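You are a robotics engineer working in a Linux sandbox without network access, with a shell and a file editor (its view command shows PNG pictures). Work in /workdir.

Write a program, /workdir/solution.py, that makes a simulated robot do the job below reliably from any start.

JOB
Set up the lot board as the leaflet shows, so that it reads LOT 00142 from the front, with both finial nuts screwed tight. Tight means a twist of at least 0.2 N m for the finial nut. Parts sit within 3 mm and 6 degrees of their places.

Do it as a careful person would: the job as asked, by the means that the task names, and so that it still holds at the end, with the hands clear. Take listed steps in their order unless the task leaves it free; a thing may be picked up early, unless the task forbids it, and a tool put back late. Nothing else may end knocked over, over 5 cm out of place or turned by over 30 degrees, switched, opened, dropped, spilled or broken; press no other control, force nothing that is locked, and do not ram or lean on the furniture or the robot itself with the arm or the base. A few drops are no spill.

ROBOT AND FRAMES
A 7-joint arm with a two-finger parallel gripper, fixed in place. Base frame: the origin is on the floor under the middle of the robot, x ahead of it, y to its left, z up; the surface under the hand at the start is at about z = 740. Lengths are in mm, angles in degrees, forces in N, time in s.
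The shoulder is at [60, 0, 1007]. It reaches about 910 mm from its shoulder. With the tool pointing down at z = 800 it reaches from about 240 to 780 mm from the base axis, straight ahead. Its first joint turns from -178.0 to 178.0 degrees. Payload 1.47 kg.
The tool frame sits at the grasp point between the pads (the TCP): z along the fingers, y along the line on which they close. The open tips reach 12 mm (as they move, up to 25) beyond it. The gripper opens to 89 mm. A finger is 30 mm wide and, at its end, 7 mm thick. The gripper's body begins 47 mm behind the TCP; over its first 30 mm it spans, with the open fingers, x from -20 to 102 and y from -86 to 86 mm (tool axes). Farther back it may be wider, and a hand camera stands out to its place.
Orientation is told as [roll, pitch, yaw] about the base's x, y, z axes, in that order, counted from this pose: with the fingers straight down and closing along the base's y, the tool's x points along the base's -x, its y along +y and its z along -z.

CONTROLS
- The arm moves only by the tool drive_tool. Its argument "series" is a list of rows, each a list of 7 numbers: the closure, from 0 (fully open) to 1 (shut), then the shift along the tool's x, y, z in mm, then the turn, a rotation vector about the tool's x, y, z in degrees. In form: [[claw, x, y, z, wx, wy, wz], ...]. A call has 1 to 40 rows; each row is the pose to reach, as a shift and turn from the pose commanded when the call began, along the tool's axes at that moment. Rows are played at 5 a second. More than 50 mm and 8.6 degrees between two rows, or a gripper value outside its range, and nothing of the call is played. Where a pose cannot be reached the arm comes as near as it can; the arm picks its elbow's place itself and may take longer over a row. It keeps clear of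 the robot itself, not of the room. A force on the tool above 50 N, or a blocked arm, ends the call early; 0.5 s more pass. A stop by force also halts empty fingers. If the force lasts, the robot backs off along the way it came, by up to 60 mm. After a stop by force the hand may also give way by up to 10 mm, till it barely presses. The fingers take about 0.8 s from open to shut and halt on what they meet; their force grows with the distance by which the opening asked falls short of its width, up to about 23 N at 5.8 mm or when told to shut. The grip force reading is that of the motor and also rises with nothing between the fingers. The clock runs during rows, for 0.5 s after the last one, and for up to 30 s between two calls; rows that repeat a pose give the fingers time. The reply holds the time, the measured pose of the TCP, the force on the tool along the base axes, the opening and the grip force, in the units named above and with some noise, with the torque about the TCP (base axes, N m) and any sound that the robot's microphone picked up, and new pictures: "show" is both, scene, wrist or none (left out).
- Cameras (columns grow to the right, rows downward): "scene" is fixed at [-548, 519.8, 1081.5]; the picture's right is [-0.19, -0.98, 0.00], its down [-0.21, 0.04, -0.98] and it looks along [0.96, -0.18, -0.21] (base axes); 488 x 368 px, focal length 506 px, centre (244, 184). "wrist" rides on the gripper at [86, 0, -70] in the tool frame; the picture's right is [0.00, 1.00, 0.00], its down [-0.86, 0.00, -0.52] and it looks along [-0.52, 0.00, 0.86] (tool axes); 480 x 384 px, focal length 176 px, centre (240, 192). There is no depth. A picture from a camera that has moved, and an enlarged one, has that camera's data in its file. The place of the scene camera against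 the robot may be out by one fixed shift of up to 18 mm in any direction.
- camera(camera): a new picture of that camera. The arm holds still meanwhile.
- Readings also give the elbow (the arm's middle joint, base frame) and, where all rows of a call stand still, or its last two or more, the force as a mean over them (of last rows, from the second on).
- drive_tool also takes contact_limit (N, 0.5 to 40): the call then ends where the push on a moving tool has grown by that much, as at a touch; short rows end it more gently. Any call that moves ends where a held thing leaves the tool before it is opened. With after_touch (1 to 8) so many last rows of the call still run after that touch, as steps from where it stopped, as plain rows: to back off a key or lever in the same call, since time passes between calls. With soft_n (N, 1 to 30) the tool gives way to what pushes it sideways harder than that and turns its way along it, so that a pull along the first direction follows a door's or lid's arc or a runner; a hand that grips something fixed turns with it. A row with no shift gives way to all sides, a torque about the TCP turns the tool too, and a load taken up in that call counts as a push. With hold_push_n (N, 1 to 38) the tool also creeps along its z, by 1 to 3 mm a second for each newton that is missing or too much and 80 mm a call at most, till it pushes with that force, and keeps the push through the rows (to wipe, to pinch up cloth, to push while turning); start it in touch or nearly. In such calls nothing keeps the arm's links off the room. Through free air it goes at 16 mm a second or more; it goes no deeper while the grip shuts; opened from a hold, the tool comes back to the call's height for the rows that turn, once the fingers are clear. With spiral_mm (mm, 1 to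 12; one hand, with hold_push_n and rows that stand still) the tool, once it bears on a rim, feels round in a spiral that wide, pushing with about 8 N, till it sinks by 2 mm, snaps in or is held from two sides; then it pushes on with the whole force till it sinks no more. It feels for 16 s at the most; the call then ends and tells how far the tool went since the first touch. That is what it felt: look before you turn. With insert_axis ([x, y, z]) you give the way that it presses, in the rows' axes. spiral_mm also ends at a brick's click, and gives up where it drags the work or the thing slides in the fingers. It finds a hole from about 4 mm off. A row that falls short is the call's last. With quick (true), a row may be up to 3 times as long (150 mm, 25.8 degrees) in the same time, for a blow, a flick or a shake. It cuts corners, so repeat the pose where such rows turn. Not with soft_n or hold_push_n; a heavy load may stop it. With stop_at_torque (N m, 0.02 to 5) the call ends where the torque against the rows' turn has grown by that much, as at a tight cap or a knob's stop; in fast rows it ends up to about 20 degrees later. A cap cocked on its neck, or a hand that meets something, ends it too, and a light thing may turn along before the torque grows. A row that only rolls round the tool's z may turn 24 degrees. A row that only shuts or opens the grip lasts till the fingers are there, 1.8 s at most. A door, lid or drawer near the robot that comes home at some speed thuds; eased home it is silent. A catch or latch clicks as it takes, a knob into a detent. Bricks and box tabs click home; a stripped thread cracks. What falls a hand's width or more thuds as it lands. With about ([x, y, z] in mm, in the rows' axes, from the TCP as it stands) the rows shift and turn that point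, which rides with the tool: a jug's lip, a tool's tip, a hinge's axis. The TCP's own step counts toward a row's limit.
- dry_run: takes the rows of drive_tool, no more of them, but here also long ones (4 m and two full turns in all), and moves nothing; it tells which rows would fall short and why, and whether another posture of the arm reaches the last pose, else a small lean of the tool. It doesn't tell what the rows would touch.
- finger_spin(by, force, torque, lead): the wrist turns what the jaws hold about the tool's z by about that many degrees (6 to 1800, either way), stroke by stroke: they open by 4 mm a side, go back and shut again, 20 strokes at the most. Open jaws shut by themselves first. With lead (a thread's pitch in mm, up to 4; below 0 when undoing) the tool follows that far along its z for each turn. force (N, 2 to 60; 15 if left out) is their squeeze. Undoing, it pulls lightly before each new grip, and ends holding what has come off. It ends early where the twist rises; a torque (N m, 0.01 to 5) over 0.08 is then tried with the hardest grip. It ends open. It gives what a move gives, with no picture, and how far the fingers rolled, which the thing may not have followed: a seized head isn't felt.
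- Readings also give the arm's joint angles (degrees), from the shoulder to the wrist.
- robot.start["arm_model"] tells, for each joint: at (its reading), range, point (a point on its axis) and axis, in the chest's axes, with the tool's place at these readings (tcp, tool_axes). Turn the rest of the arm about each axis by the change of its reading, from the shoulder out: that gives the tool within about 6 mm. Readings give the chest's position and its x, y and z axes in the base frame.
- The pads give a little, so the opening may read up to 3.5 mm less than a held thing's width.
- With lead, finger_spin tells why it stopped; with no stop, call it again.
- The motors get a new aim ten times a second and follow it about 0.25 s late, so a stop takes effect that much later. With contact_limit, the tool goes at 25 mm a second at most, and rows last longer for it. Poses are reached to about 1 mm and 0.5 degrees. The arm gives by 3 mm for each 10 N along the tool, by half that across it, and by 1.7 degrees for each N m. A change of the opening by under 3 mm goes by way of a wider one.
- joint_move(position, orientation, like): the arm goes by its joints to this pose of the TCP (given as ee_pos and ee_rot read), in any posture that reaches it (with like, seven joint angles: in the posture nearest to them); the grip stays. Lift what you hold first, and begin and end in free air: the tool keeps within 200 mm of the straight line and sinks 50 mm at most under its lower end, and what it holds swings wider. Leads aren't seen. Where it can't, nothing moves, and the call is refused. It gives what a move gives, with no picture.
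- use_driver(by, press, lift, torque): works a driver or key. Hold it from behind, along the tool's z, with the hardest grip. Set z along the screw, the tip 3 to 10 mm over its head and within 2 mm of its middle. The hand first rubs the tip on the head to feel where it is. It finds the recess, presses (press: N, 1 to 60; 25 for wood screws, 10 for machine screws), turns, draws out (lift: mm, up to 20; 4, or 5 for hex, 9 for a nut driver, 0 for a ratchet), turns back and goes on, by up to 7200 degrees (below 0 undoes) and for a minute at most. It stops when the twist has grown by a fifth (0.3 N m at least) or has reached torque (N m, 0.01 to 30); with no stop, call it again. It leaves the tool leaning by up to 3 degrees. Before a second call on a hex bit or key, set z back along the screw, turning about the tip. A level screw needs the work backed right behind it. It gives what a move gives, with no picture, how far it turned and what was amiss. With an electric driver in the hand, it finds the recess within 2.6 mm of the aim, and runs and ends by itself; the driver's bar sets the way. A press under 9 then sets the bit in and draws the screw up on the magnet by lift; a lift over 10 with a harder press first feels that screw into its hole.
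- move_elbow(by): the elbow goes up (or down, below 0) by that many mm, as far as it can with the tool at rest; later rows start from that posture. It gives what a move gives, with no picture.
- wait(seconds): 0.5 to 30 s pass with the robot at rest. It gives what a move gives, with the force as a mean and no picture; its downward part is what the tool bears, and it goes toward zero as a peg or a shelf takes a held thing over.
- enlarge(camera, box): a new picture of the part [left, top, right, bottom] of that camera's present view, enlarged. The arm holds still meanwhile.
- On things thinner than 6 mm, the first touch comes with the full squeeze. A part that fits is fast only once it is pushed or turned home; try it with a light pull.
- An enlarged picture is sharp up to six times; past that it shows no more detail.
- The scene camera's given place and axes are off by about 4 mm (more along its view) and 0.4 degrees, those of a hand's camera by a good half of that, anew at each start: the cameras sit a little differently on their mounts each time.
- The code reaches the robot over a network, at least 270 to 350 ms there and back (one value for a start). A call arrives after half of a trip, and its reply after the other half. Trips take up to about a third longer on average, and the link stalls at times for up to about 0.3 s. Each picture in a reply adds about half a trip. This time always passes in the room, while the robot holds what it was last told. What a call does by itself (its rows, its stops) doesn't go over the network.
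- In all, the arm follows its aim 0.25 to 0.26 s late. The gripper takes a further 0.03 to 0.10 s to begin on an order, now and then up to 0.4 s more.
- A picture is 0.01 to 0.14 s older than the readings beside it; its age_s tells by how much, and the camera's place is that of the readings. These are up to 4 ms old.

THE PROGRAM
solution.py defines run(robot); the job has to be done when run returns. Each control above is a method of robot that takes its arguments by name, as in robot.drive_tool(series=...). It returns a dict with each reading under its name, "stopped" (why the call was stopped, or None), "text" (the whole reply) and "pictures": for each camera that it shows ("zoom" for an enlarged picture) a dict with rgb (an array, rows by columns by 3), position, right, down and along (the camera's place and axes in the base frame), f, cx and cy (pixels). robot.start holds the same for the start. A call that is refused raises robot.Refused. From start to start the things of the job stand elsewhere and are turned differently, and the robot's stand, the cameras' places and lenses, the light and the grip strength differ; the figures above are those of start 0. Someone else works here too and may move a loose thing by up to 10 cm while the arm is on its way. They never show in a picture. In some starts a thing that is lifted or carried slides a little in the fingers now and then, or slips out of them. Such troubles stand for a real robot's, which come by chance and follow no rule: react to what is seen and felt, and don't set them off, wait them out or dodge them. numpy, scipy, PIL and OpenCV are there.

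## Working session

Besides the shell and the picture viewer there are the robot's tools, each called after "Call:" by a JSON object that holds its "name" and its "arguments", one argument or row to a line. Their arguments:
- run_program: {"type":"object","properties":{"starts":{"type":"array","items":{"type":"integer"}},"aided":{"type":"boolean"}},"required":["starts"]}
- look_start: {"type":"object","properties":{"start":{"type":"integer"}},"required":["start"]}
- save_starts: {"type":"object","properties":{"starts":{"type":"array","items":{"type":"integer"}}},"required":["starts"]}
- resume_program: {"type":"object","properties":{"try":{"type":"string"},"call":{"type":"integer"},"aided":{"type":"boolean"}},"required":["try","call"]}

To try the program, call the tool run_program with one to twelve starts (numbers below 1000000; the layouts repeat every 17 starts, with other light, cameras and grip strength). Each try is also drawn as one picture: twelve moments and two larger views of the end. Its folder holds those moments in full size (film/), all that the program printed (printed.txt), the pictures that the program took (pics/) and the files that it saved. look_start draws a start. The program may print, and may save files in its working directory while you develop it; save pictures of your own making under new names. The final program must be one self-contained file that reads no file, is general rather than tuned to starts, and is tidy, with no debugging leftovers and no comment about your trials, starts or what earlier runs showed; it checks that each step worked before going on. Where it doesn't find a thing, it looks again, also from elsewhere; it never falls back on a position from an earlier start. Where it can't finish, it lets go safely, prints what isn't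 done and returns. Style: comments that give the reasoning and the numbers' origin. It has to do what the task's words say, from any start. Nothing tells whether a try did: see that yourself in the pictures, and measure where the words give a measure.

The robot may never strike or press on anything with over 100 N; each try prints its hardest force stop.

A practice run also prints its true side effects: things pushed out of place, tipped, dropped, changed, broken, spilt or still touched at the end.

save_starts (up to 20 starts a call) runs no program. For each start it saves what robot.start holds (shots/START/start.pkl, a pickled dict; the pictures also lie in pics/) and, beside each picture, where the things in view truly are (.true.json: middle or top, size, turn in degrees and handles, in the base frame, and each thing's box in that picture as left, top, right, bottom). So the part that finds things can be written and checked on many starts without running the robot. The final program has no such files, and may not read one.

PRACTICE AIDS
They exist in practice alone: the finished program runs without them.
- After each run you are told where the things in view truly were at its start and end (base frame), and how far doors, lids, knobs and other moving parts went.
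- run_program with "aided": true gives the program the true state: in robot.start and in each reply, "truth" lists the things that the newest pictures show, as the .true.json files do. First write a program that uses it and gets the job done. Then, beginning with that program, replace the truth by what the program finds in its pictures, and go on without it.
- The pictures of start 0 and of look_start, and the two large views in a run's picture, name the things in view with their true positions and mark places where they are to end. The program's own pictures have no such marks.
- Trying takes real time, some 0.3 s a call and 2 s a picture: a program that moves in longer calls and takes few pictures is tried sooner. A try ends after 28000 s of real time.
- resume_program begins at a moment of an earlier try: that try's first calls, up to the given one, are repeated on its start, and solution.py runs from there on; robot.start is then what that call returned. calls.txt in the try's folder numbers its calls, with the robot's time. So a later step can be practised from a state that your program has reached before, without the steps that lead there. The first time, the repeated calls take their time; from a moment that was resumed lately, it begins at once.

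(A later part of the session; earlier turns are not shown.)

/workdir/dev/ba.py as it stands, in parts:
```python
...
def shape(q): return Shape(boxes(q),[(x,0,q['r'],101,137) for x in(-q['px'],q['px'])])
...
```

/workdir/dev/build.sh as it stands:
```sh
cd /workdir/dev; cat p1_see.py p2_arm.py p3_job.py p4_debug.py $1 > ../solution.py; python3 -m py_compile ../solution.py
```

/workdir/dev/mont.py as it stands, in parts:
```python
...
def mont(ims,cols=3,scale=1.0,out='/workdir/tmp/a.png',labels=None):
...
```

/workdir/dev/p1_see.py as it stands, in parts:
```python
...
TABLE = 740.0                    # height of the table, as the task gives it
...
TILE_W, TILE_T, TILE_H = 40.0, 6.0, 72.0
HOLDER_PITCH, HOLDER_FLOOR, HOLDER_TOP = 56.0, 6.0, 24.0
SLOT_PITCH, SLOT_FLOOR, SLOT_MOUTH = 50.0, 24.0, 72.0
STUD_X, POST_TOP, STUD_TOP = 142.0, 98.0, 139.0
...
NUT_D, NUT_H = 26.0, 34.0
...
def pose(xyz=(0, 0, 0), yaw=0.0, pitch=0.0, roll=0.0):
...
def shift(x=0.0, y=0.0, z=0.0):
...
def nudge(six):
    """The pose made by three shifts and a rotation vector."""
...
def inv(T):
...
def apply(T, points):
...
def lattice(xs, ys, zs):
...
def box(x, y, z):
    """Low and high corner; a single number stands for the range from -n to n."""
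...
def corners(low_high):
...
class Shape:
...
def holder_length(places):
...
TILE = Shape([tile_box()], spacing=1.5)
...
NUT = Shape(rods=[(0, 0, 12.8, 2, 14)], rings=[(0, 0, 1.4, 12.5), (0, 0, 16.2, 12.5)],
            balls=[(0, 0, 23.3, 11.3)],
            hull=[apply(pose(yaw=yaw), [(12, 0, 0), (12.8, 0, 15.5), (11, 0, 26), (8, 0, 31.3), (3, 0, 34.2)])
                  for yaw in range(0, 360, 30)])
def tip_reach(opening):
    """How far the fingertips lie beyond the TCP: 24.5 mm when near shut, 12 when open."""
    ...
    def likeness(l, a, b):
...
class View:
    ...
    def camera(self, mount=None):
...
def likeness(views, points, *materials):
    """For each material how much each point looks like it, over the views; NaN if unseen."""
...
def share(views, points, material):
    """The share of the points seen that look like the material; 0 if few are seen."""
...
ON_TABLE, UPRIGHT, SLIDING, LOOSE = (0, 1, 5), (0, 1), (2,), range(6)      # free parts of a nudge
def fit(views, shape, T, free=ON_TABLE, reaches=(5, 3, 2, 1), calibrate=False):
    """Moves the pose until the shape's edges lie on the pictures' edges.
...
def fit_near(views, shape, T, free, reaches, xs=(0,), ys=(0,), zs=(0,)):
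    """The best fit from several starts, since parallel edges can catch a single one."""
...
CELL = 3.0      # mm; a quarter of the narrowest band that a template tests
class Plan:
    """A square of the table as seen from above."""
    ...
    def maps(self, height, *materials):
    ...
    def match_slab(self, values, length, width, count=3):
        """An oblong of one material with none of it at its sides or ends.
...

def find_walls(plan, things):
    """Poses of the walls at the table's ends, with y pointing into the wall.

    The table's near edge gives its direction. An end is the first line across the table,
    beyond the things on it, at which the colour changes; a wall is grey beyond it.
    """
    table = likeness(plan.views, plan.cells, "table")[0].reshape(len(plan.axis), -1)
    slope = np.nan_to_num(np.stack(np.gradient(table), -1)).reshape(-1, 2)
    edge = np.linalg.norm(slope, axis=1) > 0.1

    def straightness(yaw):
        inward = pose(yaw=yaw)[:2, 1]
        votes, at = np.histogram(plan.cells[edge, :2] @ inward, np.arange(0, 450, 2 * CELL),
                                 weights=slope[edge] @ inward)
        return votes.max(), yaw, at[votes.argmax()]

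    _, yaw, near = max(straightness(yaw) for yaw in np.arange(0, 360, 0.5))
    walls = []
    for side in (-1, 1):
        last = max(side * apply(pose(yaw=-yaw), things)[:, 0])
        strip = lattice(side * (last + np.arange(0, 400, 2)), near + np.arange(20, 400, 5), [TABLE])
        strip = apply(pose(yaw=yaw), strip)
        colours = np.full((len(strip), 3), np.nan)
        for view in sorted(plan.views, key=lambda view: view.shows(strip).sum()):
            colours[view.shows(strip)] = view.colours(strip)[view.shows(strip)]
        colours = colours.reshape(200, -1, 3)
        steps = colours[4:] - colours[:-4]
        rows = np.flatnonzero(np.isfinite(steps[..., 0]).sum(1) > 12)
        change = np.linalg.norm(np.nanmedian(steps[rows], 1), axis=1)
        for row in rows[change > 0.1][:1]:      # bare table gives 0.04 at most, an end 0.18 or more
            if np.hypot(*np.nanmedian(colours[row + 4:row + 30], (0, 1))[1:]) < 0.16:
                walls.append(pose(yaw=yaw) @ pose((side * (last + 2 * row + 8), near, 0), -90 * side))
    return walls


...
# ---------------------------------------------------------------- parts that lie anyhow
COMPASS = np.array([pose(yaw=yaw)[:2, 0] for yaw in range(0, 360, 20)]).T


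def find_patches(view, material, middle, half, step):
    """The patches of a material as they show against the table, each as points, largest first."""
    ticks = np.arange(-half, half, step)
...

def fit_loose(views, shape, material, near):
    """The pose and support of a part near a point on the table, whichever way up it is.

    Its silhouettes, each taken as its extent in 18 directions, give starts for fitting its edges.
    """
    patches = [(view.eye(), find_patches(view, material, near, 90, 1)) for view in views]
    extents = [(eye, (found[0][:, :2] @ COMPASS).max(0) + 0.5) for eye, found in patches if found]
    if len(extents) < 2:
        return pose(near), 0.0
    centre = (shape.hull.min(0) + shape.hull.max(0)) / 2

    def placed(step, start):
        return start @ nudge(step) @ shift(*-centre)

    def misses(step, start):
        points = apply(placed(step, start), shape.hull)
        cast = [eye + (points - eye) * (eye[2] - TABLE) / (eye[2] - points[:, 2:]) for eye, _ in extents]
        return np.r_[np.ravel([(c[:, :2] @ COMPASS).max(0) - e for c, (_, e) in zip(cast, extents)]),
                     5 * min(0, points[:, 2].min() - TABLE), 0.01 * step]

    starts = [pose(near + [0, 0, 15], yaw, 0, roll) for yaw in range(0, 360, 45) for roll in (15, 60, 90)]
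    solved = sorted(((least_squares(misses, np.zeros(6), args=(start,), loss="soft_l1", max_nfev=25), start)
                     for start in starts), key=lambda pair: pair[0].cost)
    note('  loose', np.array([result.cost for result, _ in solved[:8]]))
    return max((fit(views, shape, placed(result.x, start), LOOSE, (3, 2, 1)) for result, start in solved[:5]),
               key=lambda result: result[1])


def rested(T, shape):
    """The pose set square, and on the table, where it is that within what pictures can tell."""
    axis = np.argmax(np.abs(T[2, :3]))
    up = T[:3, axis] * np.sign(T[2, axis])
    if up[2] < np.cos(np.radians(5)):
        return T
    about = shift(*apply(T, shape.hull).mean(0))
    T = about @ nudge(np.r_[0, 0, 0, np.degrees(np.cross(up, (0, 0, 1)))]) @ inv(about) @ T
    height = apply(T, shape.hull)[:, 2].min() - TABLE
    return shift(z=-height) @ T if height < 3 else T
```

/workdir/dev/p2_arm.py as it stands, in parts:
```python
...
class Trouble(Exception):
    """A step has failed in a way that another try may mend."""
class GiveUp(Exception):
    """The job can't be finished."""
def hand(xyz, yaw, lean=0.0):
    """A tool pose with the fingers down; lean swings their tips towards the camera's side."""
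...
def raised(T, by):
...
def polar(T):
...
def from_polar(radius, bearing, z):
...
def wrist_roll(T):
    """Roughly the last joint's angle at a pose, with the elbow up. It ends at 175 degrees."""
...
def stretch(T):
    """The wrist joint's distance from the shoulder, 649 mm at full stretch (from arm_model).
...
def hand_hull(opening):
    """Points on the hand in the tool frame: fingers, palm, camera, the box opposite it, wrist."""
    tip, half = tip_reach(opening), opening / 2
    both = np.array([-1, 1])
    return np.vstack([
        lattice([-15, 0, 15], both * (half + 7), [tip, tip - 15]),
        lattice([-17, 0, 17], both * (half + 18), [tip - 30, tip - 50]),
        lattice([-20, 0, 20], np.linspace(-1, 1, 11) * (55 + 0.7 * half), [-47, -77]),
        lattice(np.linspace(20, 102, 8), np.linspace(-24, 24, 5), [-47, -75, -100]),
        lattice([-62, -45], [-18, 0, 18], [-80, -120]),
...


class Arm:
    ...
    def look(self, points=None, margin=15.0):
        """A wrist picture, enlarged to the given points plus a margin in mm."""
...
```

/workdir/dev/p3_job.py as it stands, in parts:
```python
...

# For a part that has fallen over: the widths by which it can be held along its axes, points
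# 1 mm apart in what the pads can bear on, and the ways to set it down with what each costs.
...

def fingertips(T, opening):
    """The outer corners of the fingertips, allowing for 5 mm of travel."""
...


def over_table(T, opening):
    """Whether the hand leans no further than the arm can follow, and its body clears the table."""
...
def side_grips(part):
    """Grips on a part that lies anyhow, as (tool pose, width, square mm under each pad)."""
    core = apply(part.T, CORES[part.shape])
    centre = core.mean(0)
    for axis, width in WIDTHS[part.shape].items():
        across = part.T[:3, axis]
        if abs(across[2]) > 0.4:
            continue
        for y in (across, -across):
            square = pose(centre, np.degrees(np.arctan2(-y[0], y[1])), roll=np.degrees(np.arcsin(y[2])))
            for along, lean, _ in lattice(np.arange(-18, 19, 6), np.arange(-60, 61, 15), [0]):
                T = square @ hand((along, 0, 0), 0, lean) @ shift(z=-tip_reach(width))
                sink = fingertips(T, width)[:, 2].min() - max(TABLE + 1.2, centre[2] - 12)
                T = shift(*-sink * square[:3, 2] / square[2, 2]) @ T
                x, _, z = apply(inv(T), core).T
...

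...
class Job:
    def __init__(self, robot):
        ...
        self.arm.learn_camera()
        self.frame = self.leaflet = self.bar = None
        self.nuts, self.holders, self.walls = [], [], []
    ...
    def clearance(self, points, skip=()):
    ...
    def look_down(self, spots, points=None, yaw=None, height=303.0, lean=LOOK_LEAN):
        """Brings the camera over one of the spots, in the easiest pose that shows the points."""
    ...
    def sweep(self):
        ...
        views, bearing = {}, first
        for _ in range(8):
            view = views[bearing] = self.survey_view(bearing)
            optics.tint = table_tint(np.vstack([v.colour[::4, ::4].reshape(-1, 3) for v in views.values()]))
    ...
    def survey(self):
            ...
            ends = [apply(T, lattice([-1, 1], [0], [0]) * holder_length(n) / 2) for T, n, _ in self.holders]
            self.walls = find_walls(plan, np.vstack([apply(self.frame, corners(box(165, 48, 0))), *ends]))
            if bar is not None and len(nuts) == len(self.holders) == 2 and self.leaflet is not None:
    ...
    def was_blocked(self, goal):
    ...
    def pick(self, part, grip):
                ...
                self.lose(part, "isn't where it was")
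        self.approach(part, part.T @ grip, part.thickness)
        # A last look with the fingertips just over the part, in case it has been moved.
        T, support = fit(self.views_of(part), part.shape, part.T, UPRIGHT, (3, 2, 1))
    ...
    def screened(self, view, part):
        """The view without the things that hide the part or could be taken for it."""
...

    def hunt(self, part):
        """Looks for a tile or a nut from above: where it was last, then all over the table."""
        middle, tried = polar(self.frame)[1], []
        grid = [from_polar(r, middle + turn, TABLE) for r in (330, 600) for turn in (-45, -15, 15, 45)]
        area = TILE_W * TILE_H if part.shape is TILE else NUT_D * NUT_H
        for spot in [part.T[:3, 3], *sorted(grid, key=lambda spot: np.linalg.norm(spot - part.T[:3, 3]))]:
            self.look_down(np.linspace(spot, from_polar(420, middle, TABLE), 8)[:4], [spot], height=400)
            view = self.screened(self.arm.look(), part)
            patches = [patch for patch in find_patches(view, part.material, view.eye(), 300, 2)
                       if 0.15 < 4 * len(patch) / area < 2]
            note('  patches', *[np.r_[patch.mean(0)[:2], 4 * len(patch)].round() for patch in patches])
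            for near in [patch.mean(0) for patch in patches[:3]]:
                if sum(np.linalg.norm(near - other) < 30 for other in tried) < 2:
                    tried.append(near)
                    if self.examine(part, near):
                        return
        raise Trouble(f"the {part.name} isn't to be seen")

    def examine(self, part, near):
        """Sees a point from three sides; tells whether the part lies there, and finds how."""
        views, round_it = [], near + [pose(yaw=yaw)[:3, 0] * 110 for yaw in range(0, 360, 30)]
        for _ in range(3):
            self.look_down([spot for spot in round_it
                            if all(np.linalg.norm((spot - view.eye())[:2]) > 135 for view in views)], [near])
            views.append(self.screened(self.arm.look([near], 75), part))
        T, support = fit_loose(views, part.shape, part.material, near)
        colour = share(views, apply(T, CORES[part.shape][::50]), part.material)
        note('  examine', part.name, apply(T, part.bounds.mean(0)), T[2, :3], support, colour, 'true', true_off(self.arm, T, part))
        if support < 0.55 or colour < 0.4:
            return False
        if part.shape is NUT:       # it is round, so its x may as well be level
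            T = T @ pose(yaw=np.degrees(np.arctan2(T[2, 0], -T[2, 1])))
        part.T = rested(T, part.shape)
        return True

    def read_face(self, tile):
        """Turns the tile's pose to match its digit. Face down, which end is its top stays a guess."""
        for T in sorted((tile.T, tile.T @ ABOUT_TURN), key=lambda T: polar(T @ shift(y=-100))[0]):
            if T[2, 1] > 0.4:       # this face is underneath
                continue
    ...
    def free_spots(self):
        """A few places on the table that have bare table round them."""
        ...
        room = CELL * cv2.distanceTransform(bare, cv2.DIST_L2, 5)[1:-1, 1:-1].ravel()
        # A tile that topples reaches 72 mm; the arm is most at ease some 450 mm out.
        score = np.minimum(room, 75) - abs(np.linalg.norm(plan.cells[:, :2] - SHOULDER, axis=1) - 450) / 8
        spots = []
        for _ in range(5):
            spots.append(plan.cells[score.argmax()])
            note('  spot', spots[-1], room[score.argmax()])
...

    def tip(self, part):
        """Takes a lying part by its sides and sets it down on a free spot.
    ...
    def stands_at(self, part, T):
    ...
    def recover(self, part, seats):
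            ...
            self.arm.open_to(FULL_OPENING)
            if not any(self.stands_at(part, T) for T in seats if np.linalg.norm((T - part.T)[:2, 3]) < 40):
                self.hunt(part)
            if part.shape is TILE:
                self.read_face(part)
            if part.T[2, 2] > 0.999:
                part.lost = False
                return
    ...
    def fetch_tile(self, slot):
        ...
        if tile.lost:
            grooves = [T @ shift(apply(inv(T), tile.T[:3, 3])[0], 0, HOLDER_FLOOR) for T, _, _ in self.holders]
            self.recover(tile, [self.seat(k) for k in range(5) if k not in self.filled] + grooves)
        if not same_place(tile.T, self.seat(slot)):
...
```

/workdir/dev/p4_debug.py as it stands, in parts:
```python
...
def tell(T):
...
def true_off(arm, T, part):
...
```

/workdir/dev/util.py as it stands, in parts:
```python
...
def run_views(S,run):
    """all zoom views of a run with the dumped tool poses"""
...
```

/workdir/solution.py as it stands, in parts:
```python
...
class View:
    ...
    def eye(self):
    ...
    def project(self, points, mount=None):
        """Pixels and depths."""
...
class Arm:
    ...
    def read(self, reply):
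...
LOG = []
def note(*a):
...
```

View /workdir/runs/028_start66/film.png

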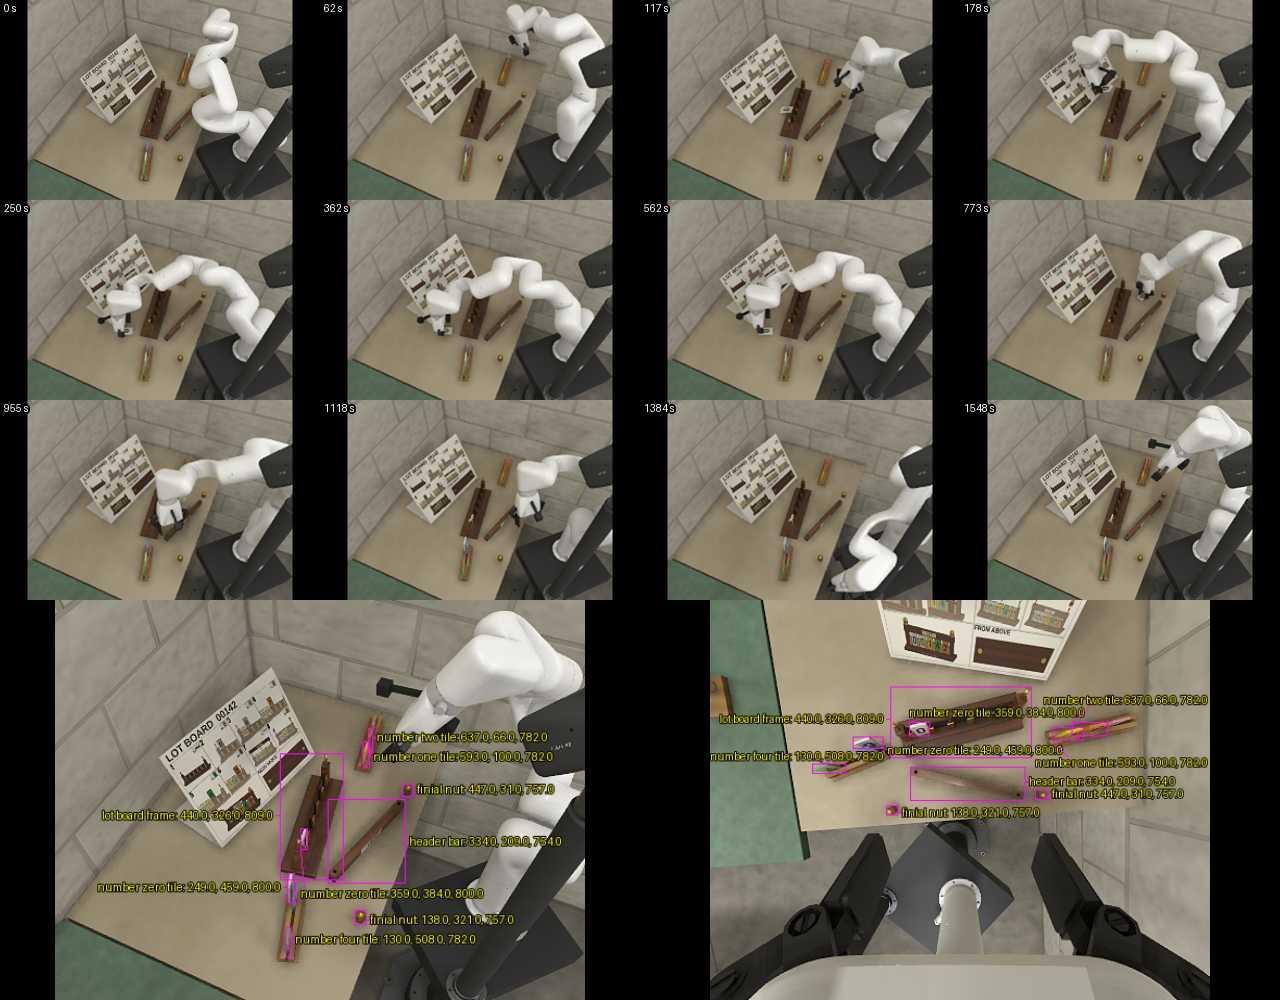

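```bash
cd /workdir; cat > dev/t38.py <<'E'
import sys; sys.path.insert(0,'/workdir'); sys.path.insert(0,'/workdir/dev')
import solution as S, numpy as np
from util import *
ims=[];lab=[]
for run,P in (('028_start66',(249,459,800)),('028_start62',(472,366,800))):
    V=run_views(S,run)
    n=0
    for i,v in enumerate(V):
        if i<len(V)*.5 or v.f<300: continue
        px=v.project(np.array([P],float))[0][0]
        if np.linalg.norm(px-v.size/2)<110 and v.f<900:
            print(run,i,round(v.f),v.eye().round(),px.round()); 
            if n<6: ims.append(v.rgb); lab.append(f'{run} {i}')
            n+=1
mont(ims,4,labels=lab)
E
python3 dev/t38.py; cat dev/mont.py
```

```text
028_start66 113 301 [ 359.  390. 1135.] [210. 127.]
028_start66 123 301 [ 393.  432. 1138.] [227. 104.]
028_start66 155 813 [ 319.  403. 1039.] [341. 153.]
028_start66 161 301 [ 224.  460. 1136.] [222. 244.]
028_start66 162 774 [ 368.  460. 1040.] [348. 214.]
028_start66 163 788 [ 202.  365. 1040.] [211. 244.]
028_start66 164 697 [ 164.  514. 1039.] [240. 132.]
028_start62 106 301 [ 394.  447. 1146.] [242. 146.]
028_start62 107 697 [ 387.  408. 1050.] [220. 185.]
028_start62 108 794 [ 430.  262. 1051.] [204. 272.]
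028_start62 109 804 [ 577.  298. 1048.] [276. 292.]
028_start62 110 301 [ 450.  381. 1148.] [238. 237.]
028_start62 120 301 [ 392.  448. 1147.] [271. 150.]
028_start62 121 301 [ 515.  393. 1146.] [283. 270.]
028_start62 131 301 [ 392.  447. 1148.] [269. 150.]
028_start62 132 774 [ 585.  405. 1049.] [290. 284.]
028_start62 133 697 [ 394.  405. 1050.] [223. 204.]
028_start62 134 767 [ 435.  254. 1049.] [190. 283.]
028_start62 135 301 [ 418.  377. 1148.] [226. 210.]
028_start62 145 301 [ 394.  448. 1146.] [296. 163.]
028_start62 146 301 [ 513.  393. 1148.] [277. 279.]
028_start62 156 301 [ 394.  445. 1146.] [296. 163.]
028_start62 157 794 [ 585.  405. 1051.] [267. 295.]
028_start62 158 696 [ 391.  406. 1050.] [219. 198.]
028_start62 159 758 [ 435.  253. 1050.] [166. 269.]
028_start62 160 301 [ 420.  376. 1146.] [237. 208.]
028_start62 170 301 [ 394.  447. 1145.] [317. 180.]
028_start62 171 301 [ 512.  393. 1148.] [272. 288.]
028_start62 181 301 [ 390.  448. 1148.] [316. 182.]
028_start62 182 804 [ 578.  410. 1049.] [255. 274.]
028_start62 183 703 [ 385.  413. 1050.] [238. 167.]
028_start62 184 740 [ 425.  259. 1050.] [158. 217.]
028_start62 185 301 [ 423.  376. 1148.] [249. 212.]
028_start62 193 767 [ 470.  278. 1051.] [245. 188.]
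028_start62 194 813 [ 582.  389. 1047.] [309. 247.]
028_start62 196 301 [ 254.  289. 1277.] [334. 178.]
import sys,pickle,numpy as np
from PIL import Image,ImageDraw
def mont(ims,cols=3,scale=1.0,out='/workdir/tmp/a.png',labels=None):
    w=max(i.shape[1] for i in ims);h=max(i.shape[0] for i in ims)
    w,h=int(w*scale),int(h*scale)
    W=Image.new('RGB',(w*cols,h*((len(ims)+cols-1)//cols)))
    for j,i in enumerate(ims):
        im=Image.fromarray(np.ascontiguousarray(i)); 
        if scale!=1: im=im.resize((int(im.width*scale),int(im.height*scale)),Image.LANCZOS)
        if labels: ImageDraw.Draw(im).text((3,3),str(labels[j]),fill=(255,0,255))
        W.paste(im,((j%cols)*w,(j//cols)*h))
    W.save(out)
if __name__=='__main__':
    P=pickle.load(open(sys.argv[1],'rb'))
    idx=eval(sys.argv[2]) if len(sys.argv)>2 else range(len(P))
    mont([P[i]['rgb'] for i in idx],int(sys.argv[3]) if len(sys.argv)>3 else 3,float(sys.argv[4]) if len(sys.argv)>4 else 1,labels=[f"{i} {P[i].get('tag')}" for i in idx])
```

View /workdir/tmp/a.png

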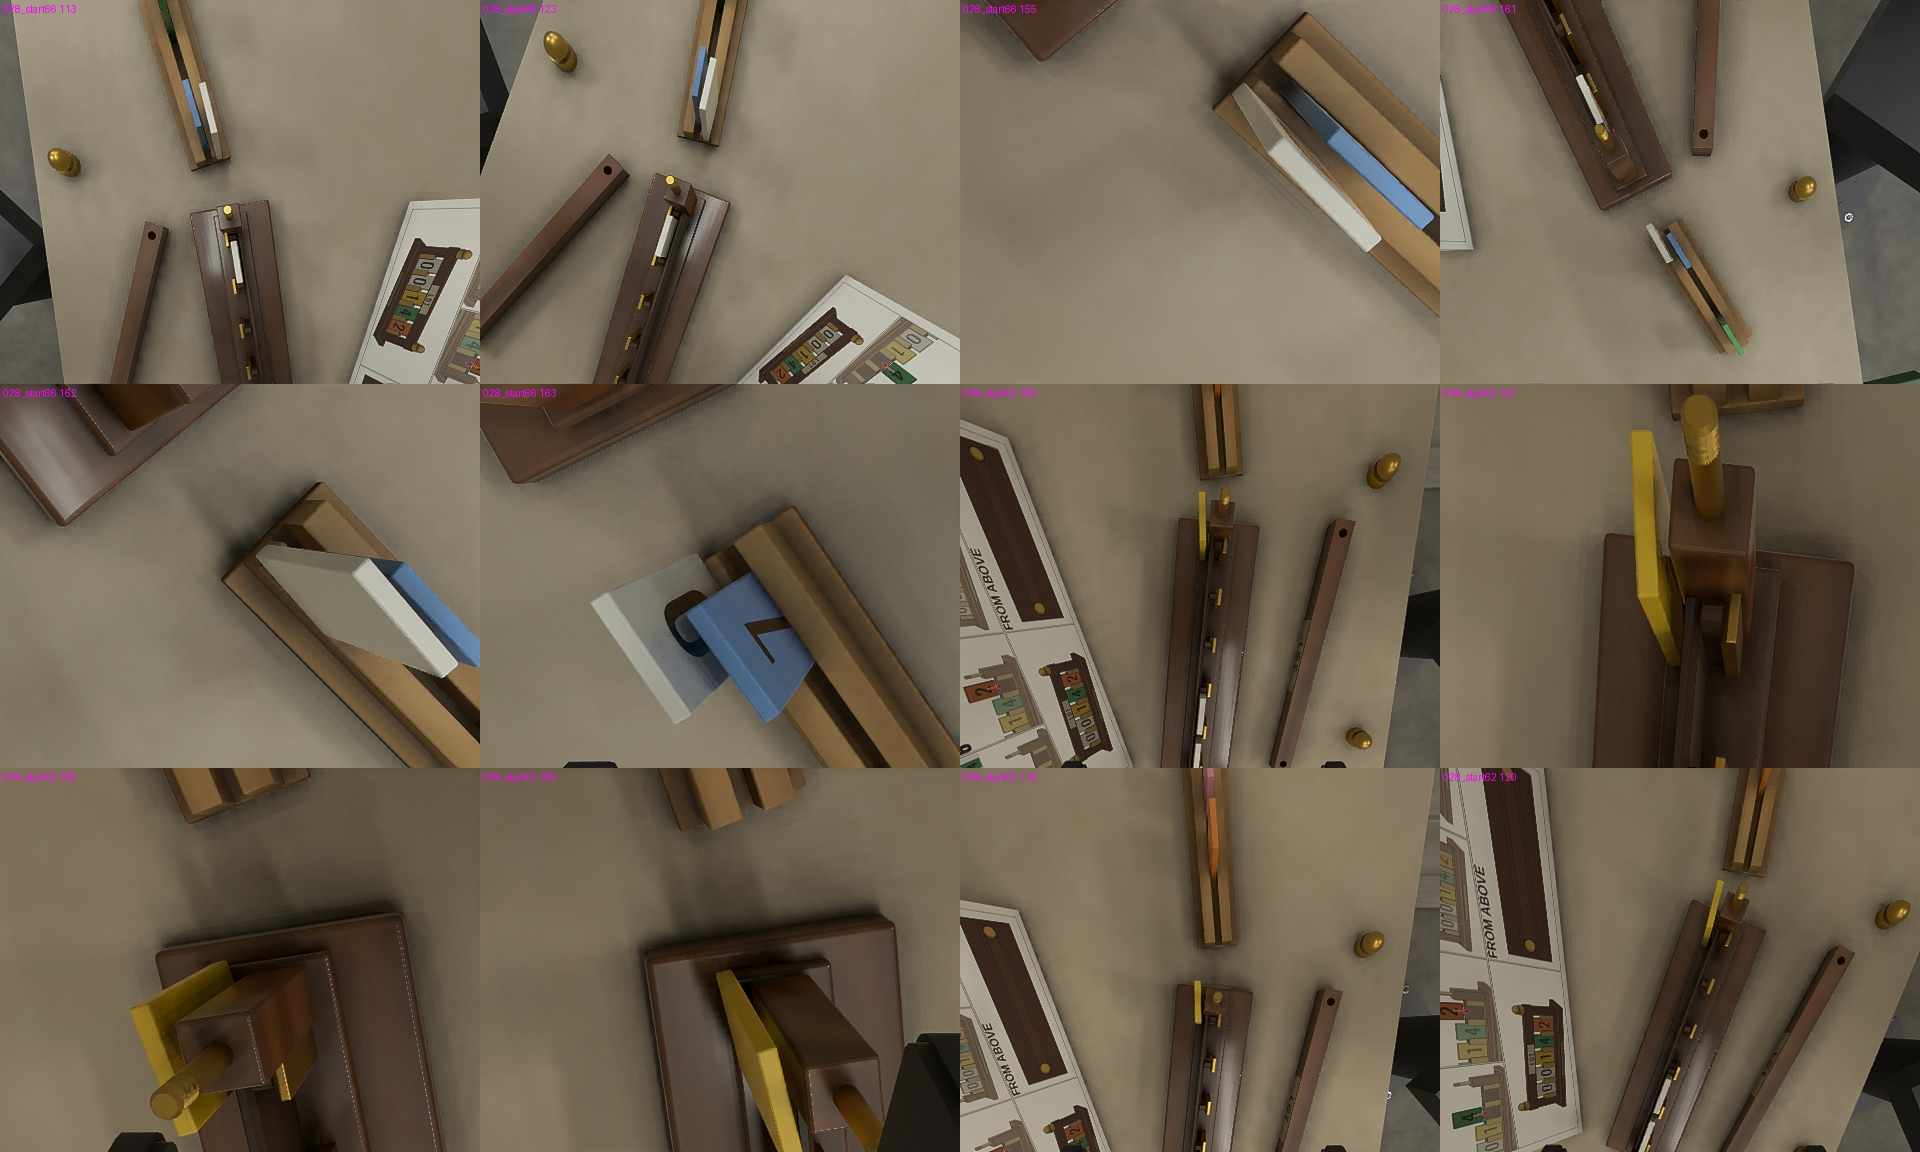

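```bash
cd /workdir; python3 - <<'E'
import re
p=open('dev/p1_see.py').read()
old=p[p.index('def find_walls(plan, things):'):p.index('    walls = []\n')]
new='''def find_table_edge(plan):
    """The pose of the table's near edge, the longest straight one, with y pointing onto the table."""
    table = likeness(plan.views, plan.cells, "table")[0].reshape(len(plan.axis), -1)
    slope = np.nan_to_num(np.stack(np.gradient(table), -1)).reshape(-1, 2)
    edge = np.linalg.norm(slope, axis=1) > 0.1

    def straightness(yaw):
        inward = pose(yaw=yaw)[:2, 1]
        votes, at = np.histogram(plan.cells[edge, :2] @ inward, np.arange(0, 450, 2 * CELL),
                                 weights=slope[edge] @ inward)
        return votes.max(), yaw, at[votes.argmax()]

    _, yaw, near = max(straightness(yaw) for yaw in np.arange(0, 360, 0.5))
    return pose(yaw=yaw) @ shift(0, near, TABLE)


def find_walls(plan, edge, things):
    """Poses of the walls at the table's ends, with y pointing into the wall.

    An end is the first line across the table, beyond the things on it, at which the colour
    changes; a wall is grey beyond it.
    """
'''
p=p.replace(old,new)
p=p.replace('''        last = max(side * apply(pose(yaw=-yaw), things)[:, 0])
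        strip = lattice(side * (last + np.arange(0, 400, 2)), near + np.arange(20, 400, 5), [TABLE])
        strip = apply(pose(yaw=yaw), strip)
''','''        last = max(side * apply(inv(edge), things)[:, 0])
        strip = apply(edge, lattice(side * (last + np.arange(0, 400, 2)), np.arange(20, 400, 5), [0]))
''')
p=p.replace('walls.append(pose(yaw=yaw) @ pose((side * (last + 2 * row + 8), near, 0), -90 * side))','walls.append(edge @ pose((side * (last + 2 * row + 8), 0, 0), -90 * side))')
old=p[p.index('def fit_loose('):p.index('def rested(')]
new='''def silhouette_poses(views, shape, material, near):
    """Poses that explain a part's silhouettes, each taken as its extent in 18 directions."""
    patches = [(view.eye(), find_patches(view, material, near, 100, 1)) for view in views]
    extents = [(eye, (found[0][:, :2] @ COMPASS).max(0) + 0.5) for eye, found in patches if found]
    if len(extents) < 2:
        return []
    centre = (shape.hull.min(0) + shape.hull.max(0)) / 2

    def placed(step, start):
        return start @ nudge(step) @ shift(*-centre)

    def misses(step, start):
        points = apply(placed(step, start), shape.hull)
        cast = [eye + (points - eye) * (eye[2] - TABLE) / (eye[2] - points[:, 2:]) for eye, _ in extents]
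        return np.r_[np.ravel([(c[:, :2] @ COMPASS).max(0) - e for c, (_, e) in zip(cast, extents)]),
                     5 * min(0, points[:, 2].min() - TABLE), 0.01 * step]

    starts = [pose(near + [0, 0, 15], yaw, 0, roll) for yaw in range(0, 360, 45) for roll in (15, 60, 90)]
    solved = sorted(((least_squares(misses, np.zeros(6), args=(start,), loss="soft_l1", max_nfev=25), start)
                     for start in starts), key=lambda pair: pair[0].cost)
    return [placed(result.x, start) for result, start in solved[:5]]


def fit_loose(views, shape, material, near):
    """The pose of a part near a point on the table, whichever way up it is; None if it isn't there."""
    fits = [fit(views, shape, T, LOOSE, (3, 2, 1)) for T in silhouette_poses(views, shape, material, near)]
    if shape is TILE:       # one that stands on or beside something may show little but its top
        plan = Plan(views, near, 120)
        for height in (0, HOLDER_FLOOR, BASE_TOP, SLOT_FLOOR):
            _, T = plan.match_slab(plan.maps(height + TILE_H - 1, material)[0], TILE_W, TILE_T, 1)[0]
            T = fit_near(views, TILE, shift(z=height) @ T, ON_TABLE, (4, 2), (-3, 3), (-2, 2))[0]
            fits.append(fit(views, TILE, T, LOOSE, (2, 1)))
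    for T, support in sorted(fits, key=lambda result: -result[1]):
        body = apply(T, CORES[shape])
        colour = share(views, body[np.argsort(body[:, 2])[-500:]], material)       # shade tints its sides
        note('  loose', apply(T, shape.hull.mean(0)), T[2, :3], support, colour)
        if support > 0.55 and colour > 0.4:     # other things give a support of 0.3 at most
            return T
    return None


'''
p=p.replace(old,new)
p=p.replace('SLOT_PITCH, SLOT_FLOOR, SLOT_MOUTH = 50.0, 24.0, 72.0','BASE_TOP, SLOT_PITCH, SLOT_FLOOR, SLOT_MOUTH = 13.0, 50.0, 24.0, 72.0')
p=p.replace('''COMPASS = np.array([pose(yaw=yaw)[:2, 0] for yaw in range(0, 360, 20)]).T
''','''COMPASS = np.array([pose(yaw=yaw)[:2, 0] for yaw in range(0, 360, 20)]).T
# Points 1 mm apart in what the pads can bear on.
CORES = {TILE: lattice(np.arange(-19.5, 20), np.arange(-2.5, 3), np.arange(0.5, TILE_H)),
         NUT: lattice(np.arange(-12.5, 13), np.arange(-1.5, 2), np.arange(1.5, 16))}
''')
open('dev/p1_see.py','w').write(p)
E
sh dev/build.sh
cat > dev/t39.py <<'E'
import sys; sys.path.insert(0,'/workdir'); sys.path.insert(0,'/workdir/dev')
import solution as S, numpy as np, time
from util import *
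for run,P,mat,F,sets in (('028_start66',(249,459,800),'0',S.pose((440,326,740),-35.8),[(162,163,164),(155,156,157)]),('028_start62',(472,366,800),'1',S.pose((369,457,740),-51),[(107,108,109),(132,133,134),(157,158,159)])):
    V=run_views(S,run)
    for idx in sets:
        vs=[V[i] for i in idx]
        for v in vs:
            v.screens+= [(F,[S.box(156,11,(0,98))])]+[(F,[S.box((x-13,x+13),13,(0,139))]) for x in (-142,142)]
        v=vs[0]; ray=v.camera()[:3,:3]@np.r_[(v.size/2-v.centre)/v.f,1]; near=v.eye()+ray*(740-v.eye()[2])/ray[2]
        S.LOG.clear(); t=time.time()
        T=S.fit_loose(vs,S.TILE,mat,near)
        print(run,idx,near.round(),P,round(time.time()-t,1), T is not None); print('\n'.join(S.LOG[:3]))
E
python3 dev/t39.py
```

```text
028_start66 (162, 163, 164) [262. 461. 740.] (249, 459, 800) 1.7 True
  loose [249.31, 460.34, 799.18] [0.02, -0.0, 1.0] 0.66 0.94
028_start66 (155, 156, 157) [265. 498. 740.] (249, 459, 800) 1.8 True
  loose [248.77, 460.46, 799.14] [0.01, -0.0, 1.0] 0.72 0.96
028_start62 (107, 108, 109) [485. 352. 740.] (472, 366, 800) 1.6 True
  loose [471.81, 365.69, 796.67] [-0.0, 0.0, 1.0] 0.75 0.72
028_start62 (132, 133, 134) [488. 347. 740.] (472, 366, 800) 1.7 True
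  loose [471.79, 365.64, 799.52] [-0.0, -0.0, 1.0] 0.97 0.98
028_start62 (157, 158, 159) [489. 348. 740.] (472, 366, 800) 1.6 True
  loose [471.49, 365.34, 799.3] [-0.0, 0.0, 1.0] 0.96 0.99
```

```bash
cd /workdir; python3 - <<'E'
p=open('dev/p3_job.py').read()
def rep(a,b,cnt=1):
    global p
    assert p.count(a)>=1,a
    p=p.replace(a,b)
def between(a,b,new):
    global p
    i=p.index(a); j=p.index(b,i); p=p[:i]+new+p[j:]
between('# For a part that has fallen over','def fingertips','''# For a part that has fallen over: the widths by which it can be held along its axes, and the
# ways to set it down with what each costs: standing, lying face up, lying face down.
WIDTHS = {TILE: {0: TILE_W, 1: TILE_T, 2: TILE_H}, NUT: {0: NUT_D}}
RESTS = {TILE: [(0, np.eye(4)), (100, pose((0, -36, 3), roll=-90)), (130, pose((0, 36, 3), roll=90))],
         NUT: [(0, np.eye(4)), (100, pose((0, -17, 13), roll=-90))]}


''')
rep('''            for along, lean, _ in lattice(np.arange(-18, 19, 6), np.arange(-60, 61, 15), [0]):
                T = square @ hand((along, 0, 0), 0, lean) @ shift(z=-tip_reach(width))
                sink = fingertips(T, width)[:, 2].min() - max(TABLE + 1.2, centre[2] - 12)
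''','''            for along, lean, low in lattice(np.arange(-18, 19, 6), np.arange(-60, 61, 15), lows):
                T = square @ hand((along, 0, 0), 0, lean) @ shift(z=-tip_reach(width))
                sink = fingertips(T, width)[:, 2].min() - low
''')
rep('''    centre = core.mean(0)
    for axis''','''    centre = core.mean(0)
    lows = np.unique(np.maximum(TABLE + 1.2, [centre[2] - 12, core[:, 2].max() - 16]))   # fingertip heights
    for axis''')
rep('''self.frame = self.leaflet = self.bar = None''','''self.frame = self.leaflet = self.bar = self.table_edge = None''')
rep('''            self.walls = find_walls(plan, np.vstack([apply(self.frame, corners(box(165, 48, 0))), *ends]))''',
'''            self.table_edge = find_table_edge(plan)
            self.walls = find_walls(plan, self.table_edge,
                                    np.vstack([apply(self.frame, corners(box(165, 48, 0))), *ends]))''')
between('    def hunt(self, part):','    def read_face','''    def hunt(self, part):
        """Looks for a tile or a nut from above: where it was last, then all over the table."""
        middle, tried = polar(self.frame)[1], []
        grid = [from_polar(r, middle + turn, TABLE) for r in (380, 600) for turn in (-45, -15, 15, 45)]
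        area = TILE_W * TILE_H if part.shape is TILE else NUT_D * NUT_H
        for spot in [part.T[:3, 3], *sorted(grid, key=lambda spot: np.linalg.norm(spot - part.T[:3, 3]))]:
            with suppress(Trouble):
                self.look_down(np.linspace(spot, from_polar(420, middle, TABLE), 8)[:4], [spot], height=400)
                view = self.screened(self.arm.look(), part)
                patches = [patch for patch in find_patches(view, part.material, view.eye(), 300, 2)
                           if 0.1 < 4 * len(patch) / area < 2 and self.on_table(patch.mean(0))]
                note('  patches', *[np.r_[patch.mean(0)[:2], 4 * len(patch)].round() for patch in patches])
                for near in [patch.mean(0) for patch in patches[:3]]:
                    if sum(np.linalg.norm(near - other) < 30 for other in tried) < 2:
                        tried.append(near)
                        if self.examine(part, near):
                            return
        raise Trouble(f"the {part.name} isn't to be seen")

    def on_table(self, point):
        return apply(inv(self.table_edge), point)[1] > 0 and all(apply(inv(T), point)[1] < 40 for T in self.walls)

    def examine(self, part, near):
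        """Sees a point from three sides; tells whether the part lies there, and finds how."""
        radius, bearing = polar(shift(*near))
        views, easiest = [], bearing + 180 * (radius > 480)
        for side in (-100, 0, 100):
            self.look_down([near + pose(yaw=easiest + side + turn)[:3, 0] * 110 for turn in (0, -25, 25)], [near])
            views.append(self.screened(self.arm.look([near], 85), part))
        T = fit_loose(views, part.shape, part.material, near)
        if T is None:
            return False
        note('  examine', part.name, apply(T, part.bounds.mean(0)), T[2, :3], 'true', true_off(self.arm, T, part))
        if part.shape is NUT:       # it is round, so its x may as well be level
            T = T @ pose(yaw=np.degrees(np.arctan2(T[2, 0], -T[2, 1])))
        part.T = rested(T, part.shape)
        return True

''')
between('    def tip(self, part):','        try:\n            self.approach','''    def leaning_strain(self, T, width, part, wanted):
        """A leaning wrist also twists the arm if it comes near the shoulder or far round."""
        return (self.strain(T, width + 16, [part], wanted) + 100 * self.was_blocked(T)
                + (max(0, 380 - stretch(T)) ** 2 / 60 + (wrist_roll(T) / 40) ** 2) * np.hypot(*T[:2, 2]))

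    def plan_tip(self, part):
        """The grip, its width, and the pose at which to let go."""
        plans = []
        for goal, width, area in side_grips(part):
            if self.clearance(apply(goal, hand_hull(width + 16)), [part]) < 1:
                continue
            strain = self.leaning_strain(goal, width, part, 15) + 300 / area
            for cost, rest in RESTS[part.shape]:
                end = shift(z=TABLE) @ rest @ inv(part.T) @ goal
                drop = max(0, TABLE + 1 - fingertips(end, width)[:, 2].min())
                if drop < (4 if part.shape is NUT else 1) and over_table(raised(end, drop), width + 16):
                    plans.append((strain + cost + drop + 10 * (goal[2, 2] + end[2, 2]),
                                  goal, width, rest[1, 2], raised(end, drop)))
        if not plans:
            raise GiveUp(f"the {part.name} has fallen where it can't be gripped")
        cost, goal, width, lying, end = min(plans, key=lambda plan: plan[0])
        # A part that is laid down needs room for the grip that will stand it up.
        poses = [end] + [hand((0, 0, TABLE + 35), -90 * lying, -30)] * round(abs(lying))
        place = min((pose((*spot[:2], 0), yaw) for spot in self.free_spots() for yaw in range(0, 360, 15)),
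                    key=lambda place: sum(self.leaning_strain(place @ T, width, part, 30) for T in poses))
        note('  tip', cost, width, 'leans', np.degrees(np.arccos(-0.9999 * np.array([goal[2, 2], end[2, 2]]))), 'lying', lying, 'roll', wrist_roll(goal), wrist_roll(place @ end), 'end', tell(place @ end), stretch(place @ end), np.array([self.leaning_strain(place @ T, width, part, 30) for T in poses]))
        return goal, width, place @ end

    def tip(self, part):
        """Takes a fallen part by its sides and sets it down on a free spot.

        Where the hand has room to lean, it leans over by a right angle, which stands the part
        up. Otherwise it lays the part flat, for a better grip next time.
        """
        arm = self.arm
        goal, width, end = self.plan_tip(part)
''')
rep('''            if not any(self.stands_at(part, T) for T in seats if np.linalg.norm((T - part.T)[:2, 3]) < 40):
                self.hunt(part)
            if part.shape is TILE:
                self.read_face(part)
            if part.T[2, 2] > 0.999:
''','''            seated = any(self.stands_at(part, T) for T in seats if np.linalg.norm((T - part.T)[:2, 3]) < 40)
            if not seated:
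                self.hunt(part)
            if part.shape is TILE:
                self.read_face(part)
            hull = hand_hull(part.thickness + 16)
            room = max(self.clearance(apply(part.T @ grip, hull), [part]) for grip in part.grips)
            if part.T[2, 2] > 0.999 and (seated or room > 2):
''')
rep('''            grooves = [T @ shift(apply(inv(T), tile.T[:3, 3])[0], 0, HOLDER_FLOOR) for T, _, _ in self.holders]
''','''            grooves = [T @ shift(x, 0, HOLDER_FLOOR) for T, places, _ in self.holders
                       for x in apply(inv(T), tile.T[:3, 3])[:1] if abs(x) < holder_length(places) / 2]
''')
rep('''        for _ in range(5):
            spots.append''','''        for _ in range(8):
            spots.append''')
rep("- 450) / 8\n","- 480) / 8\n"); rep("some 450 mm out","some 480 mm out")
open('dev/p3_job.py','w').write(p)
p=open('dev/p2_arm.py').read()
rep('lattice([-15, 0, 15], both * (half + 7), [tip, tip - 15]),','lattice([-15, 0, 15], np.outer(both, [half, half + 7]).ravel(), [tip, tip - 15]),')
open('dev/p2_arm.py','w').write(p)
E
sh dev/build.sh
```

```text
(no output)
```

Call:
{"name": "run_program", "arguments": {
  "starts": [72,73,74,75,76,77],
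  "aided": true
}}

```text
start 72: the program ran to its end; ended at 978 s after 324 calls; force stops 0; side effects: none; picture: runs/029_start72/film.png
truly, at the start (base frame, mm): lot board frame middle [465.0, 274.0, 809.0], turned -46.0 degrees; number zero tile middle [300.0, 553.0, 782.0], turned -56.0 degrees; number zero tile middle [754.0, -49.0, 782.0], turned -34.0 degrees; number one tile middle [615.0, 46.0, 782.0], turned -34.0 degrees; number four tile middle [269.0, 599.0, 782.0], turned -56.0 degrees; number two tile middle [662.0, 15.0, 782.0], turned -34.0 degrees; header bar middle [388.0, 155.0, 754.0], turned 153.0 degrees; finial nut middle [186.0, 375.0, 757.0], turned 150.0 degrees; finial nut middle [500.0, -49.0, 757.0], turned 170.0 degrees; number seven tile middle [332.0, 506.0, 782.0], turned -56.0 degrees; leaflet middle [589.0, 386.0, 873.0], turned -46.0 degrees; tile holder middle [300.0, 553.0, 752.0], turned -56.0 degrees
truly, at the end (base frame, mm): lot board frame middle [465.0, 274.0, 809.0], turned -46.0 degrees; number zero tile middle [430.0, 309.0, 800.0], turned -45.0 degrees; number zero tile middle [395.0, 345.0, 800.0], turned -46.0 degrees; number one tile middle [464.0, 274.0, 800.0], turned -46.0 degrees; number four tile middle [499.0, 238.0, 800.0], turned -46.0 degrees; number two tile middle [534.0, 202.0, 800.0], turned -46.0 degrees; header bar middle [465.0, 273.0, 852.0], turned -46.0 degrees; finial nut middle [365.0, 375.0, 883.0], turned 15.0 degrees; finial nut middle [564.0, 172.0, 883.0], turned -73.0 degrees
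Done: the board reads LOT 00142, and both finial nuts are tight.

start 73: the program ran to its end; ended at 1081 s after 374 calls; force stops 0; side effects: none; picture: runs/029_start73/film.png
truly, at the start (base frame, mm): lot board frame middle [419.0, 316.0, 809.0], turned 141.0 degrees; number zero tile middle [206.0, 569.0, 782.0], turned -25.0 degrees; number zero tile middle [738.0, 41.0, 782.0], turned -35.0 degrees; number one tile middle [601.0, 139.0, 782.0], turned -35.0 degrees; number four tile middle [155.0, 592.0, 782.0], turned -25.0 degrees; number two tile middle [647.0, 106.0, 782.0], turned -35.0 degrees; header bar middle [544.0, 377.0, 754.0], turned -45.0 degrees; finial nut middle [347.0, 220.0, 757.0], turned -157.0 degrees; finial nut middle [479.0, 106.0, 757.0], turned -156.0 degrees; number seven tile middle [256.0, 545.0, 782.0], turned -25.0 degrees; tile holder middle [206.0, 569.0, 752.0], turned -25.0 degrees; leaflet middle [590.0, 567.0, 873.0], turned -36.0 degrees
truly, at the end (base frame, mm): lot board frame middle [419.0, 316.0, 809.0], turned 141.0 degrees; number zero tile middle [458.0, 284.0, 800.0], turned 141.0 degrees; number zero tile middle [496.0, 253.0, 800.0], turned 141.0 degrees; number one tile middle [418.0, 316.0, 800.0], turned 141.0 degrees; number four tile middle [380.0, 348.0, 800.0], turned 141.0 degrees; number two tile middle [341.0, 379.0, 800.0], turned 141.0 degrees; header bar middle [419.0, 317.0, 852.0], turned 141.0 degrees; finial nut middle [309.0, 406.0, 883.0], turned 164.0 degrees; finial nut middle [529.0, 227.0, 883.0], turned -44.0 degrees
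Trying again: the header bar slipped out of the fingers.
Done: the board reads LOT 00142, and both finial nuts are tight.

start 74: the program ran to its end; ended at 1017 s after 342 calls; force stops 0; side effects: none; picture: runs/029_start74/film.png
truly, at the start (base frame, mm): lot board frame middle [427.0, -126.0, 809.0], turned -93.0 degrees; number zero tile middle [459.0, 162.0, 782.0], turned -72.0 degrees; number zero tile middle [479.0, -551.0, 782.0], turned -114.0 degrees; number one tile middle [548.0, -397.0, 782.0], turned -114.0 degrees; number four tile middle [442.0, 216.0, 782.0], turned -72.0 degrees; number two tile middle [525.0, -448.0, 782.0], turned -114.0 degrees; header bar middle [264.0, -286.0, 754.0], turned -98.0 degrees; finial nut middle [321.0, 51.0, 757.0], turned 93.0 degrees; finial nut middle [357.0, -402.0, 757.0], turned 60.0 degrees; number nine tile middle [502.0, -500.0, 782.0], turned -114.0 degrees
truly, at the end (base frame, mm): lot board frame middle [427.0, -126.0, 809.0], turned -93.0 degrees; number zero tile middle [429.0, -76.0, 800.0], turned -93.0 degrees; number zero tile middle [432.0, -26.0, 800.0], turned -93.0 degrees; number one tile middle [426.0, -126.0, 800.0], turned -93.0 degrees; number four tile middle [424.0, -176.0, 800.0], turned -93.0 degrees; number two tile middle [421.0, -226.0, 800.0], turned -93.0 degrees; header bar middle [426.0, -126.0, 852.0], turned -93.0 degrees; finial nut middle [435.0, 16.0, 883.0], turned 18.0 degrees; finial nut middle [418.0, -268.0, 883.0], turned -169.0 degrees
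Trying again: the finial nut has moved.
Done: the board reads LOT 00142, and both finial nuts are tight.

start 75: the program ran to its end; ended at 1007 s after 321 calls; force stops 0; side effects: none; picture: runs/029_start75/film.png
truly, at the start (base frame, mm): lot board frame middle [334.0, 440.0, 809.0], turned -58.0 degrees; number zero tile middle [65.0, 629.0, 782.0], turned -13.0 degrees; number zero tile middle [537.0, 93.0, 782.0], turned -55.0 degrees; number one tile middle [439.0, 229.0, 782.0], turned -55.0 degrees; number four tile middle [11.0, 642.0, 782.0], turned -13.0 degrees; number two tile middle [472.0, 184.0, 782.0], turned -55.0 degrees; header bar middle [207.0, 403.0, 754.0], turned 133.0 degrees; finial nut middle [-1.0, 466.0, 757.0], turned -65.0 degrees; finial nut middle [337.0, 221.0, 757.0], turned 43.0 degrees; number seven tile middle [120.0, 616.0, 782.0], turned -13.0 degrees; tile holder middle [65.0, 629.0, 752.0], turned -13.0 degrees
truly, at the end (base frame, mm): lot board frame middle [333.0, 440.0, 809.0], turned -58.0 degrees; number zero tile middle [307.0, 483.0, 800.0], turned -58.0 degrees; number zero tile middle [281.0, 525.0, 800.0], turned -59.0 degrees; number one tile middle [333.0, 440.0, 800.0], turned -59.0 degrees; number four tile middle [360.0, 397.0, 800.0], turned -59.0 degrees; number two tile middle [386.0, 355.0, 800.0], turned -58.0 degrees; header bar middle [333.0, 440.0, 852.0], turned -59.0 degrees; finial nut middle [259.0, 561.0, 883.0], turned 130.0 degrees; finial nut middle [408.0, 319.0, 883.0], turned 134.0 degrees
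Done: the board reads LOT 00142, and both finial nuts are tight.

start 76: the program ran to its end; ended at 1000 s after 332 calls; force stops 0; side effects: none; picture: runs/029_start76/film.png
truly, at the start (base frame, mm): lot board frame middle [506.0, -123.0, 809.0], turned -89.0 degrees; number zero tile middle [469.0, 187.0, 782.0], turned -85.0 degrees; number zero tile middle [536.0, -525.0, 782.0], turned -69.0 degrees; number one tile middle [475.0, -369.0, 782.0], turned -69.0 degrees; number four tile middle [464.0, 243.0, 782.0], turned -85.0 degrees; number two tile middle [496.0, -421.0, 782.0], turned -69.0 degrees; header bar middle [383.0, -63.0, 754.0], turned 96.0 degrees; finial nut middle [329.0, 124.0, 757.0], turned -179.0 degrees; finial nut middle [290.0, -249.0, 757.0], turned -173.0 degrees; number nine tile middle [516.0, -473.0, 782.0], turned -69.0 degrees; tile holder middle [506.0, -447.0, 752.0], turned -69.0 degrees; leaflet middle [742.0, -140.0, 873.0], turned -73.0 degrees
truly, at the end (base frame, mm): lot board frame middle [506.0, -123.0, 809.0], turned -89.0 degrees; number zero tile middle [505.0, -74.0, 800.0], turned -89.0 degrees; number zero tile middle [504.0, -23.0, 800.0], turned -89.0 degrees; number one tile middle [506.0, -123.0, 800.0], turned -89.0 degrees; number four tile middle [507.0, -174.0, 800.0], turned -89.0 degrees; number two tile middle [507.0, -223.0, 800.0], turned -89.0 degrees; header bar middle [507.0, -122.0, 852.0], turned -89.0 degrees; finial nut middle [504.0, 19.0, 883.0], turned 32.0 degrees; finial nut middle [508.0, -265.0, 883.0], turned -52.0 degrees
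Done: the board reads LOT 00142, and both finial nuts are tight.

start 77: the program ran to its end; ended at 947 s after 307 calls; force stops 0; side effects: none; picture: runs/029_start77/film.png
truly, at the start (base frame, mm): lot board frame middle [457.0, 414.0, 809.0], turned -41.0 degrees; number zero tile middle [193.0, 584.0, 782.0], turned -42.0 degrees; number zero tile middle [694.0, 100.0, 782.0], turned -64.0 degrees; number one tile middle [620.0, 251.0, 782.0], turned -64.0 degrees; number four tile middle [151.0, 622.0, 782.0], turned -42.0 degrees; number two tile middle [645.0, 200.0, 782.0], turned -64.0 degrees; header bar middle [341.0, 268.0, 754.0], turned -39.0 degrees; finial nut middle [246.0, 442.0, 757.0], turned 154.0 degrees; finial nut middle [489.0, 113.0, 757.0], turned 61.0 degrees; number nine tile middle [670.0, 150.0, 782.0], turned -64.0 degrees; tile holder middle [657.0, 175.0, 752.0], turned -64.0 degrees
truly, at the end (base frame, mm): lot board frame middle [457.0, 415.0, 809.0], turned -41.0 degrees; number zero tile middle [419.0, 447.0, 800.0], turned -41.0 degrees; number zero tile middle [381.0, 480.0, 800.0], turned -41.0 degrees; number one tile middle [457.0, 415.0, 800.0], turned -41.0 degrees; number four tile middle [496.0, 382.0, 800.0], turned -41.0 degrees; number two tile middle [533.0, 350.0, 800.0], turned -41.0 degrees; header bar middle [457.0, 416.0, 852.0], turned -41.0 degrees; finial nut middle [349.0, 507.0, 883.0], turned -38.0 degrees; finial nut middle [565.0, 322.0, 883.0], turned 169.0 degrees
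Done: the board reads LOT 00142, and both finial nuts are tight.
```

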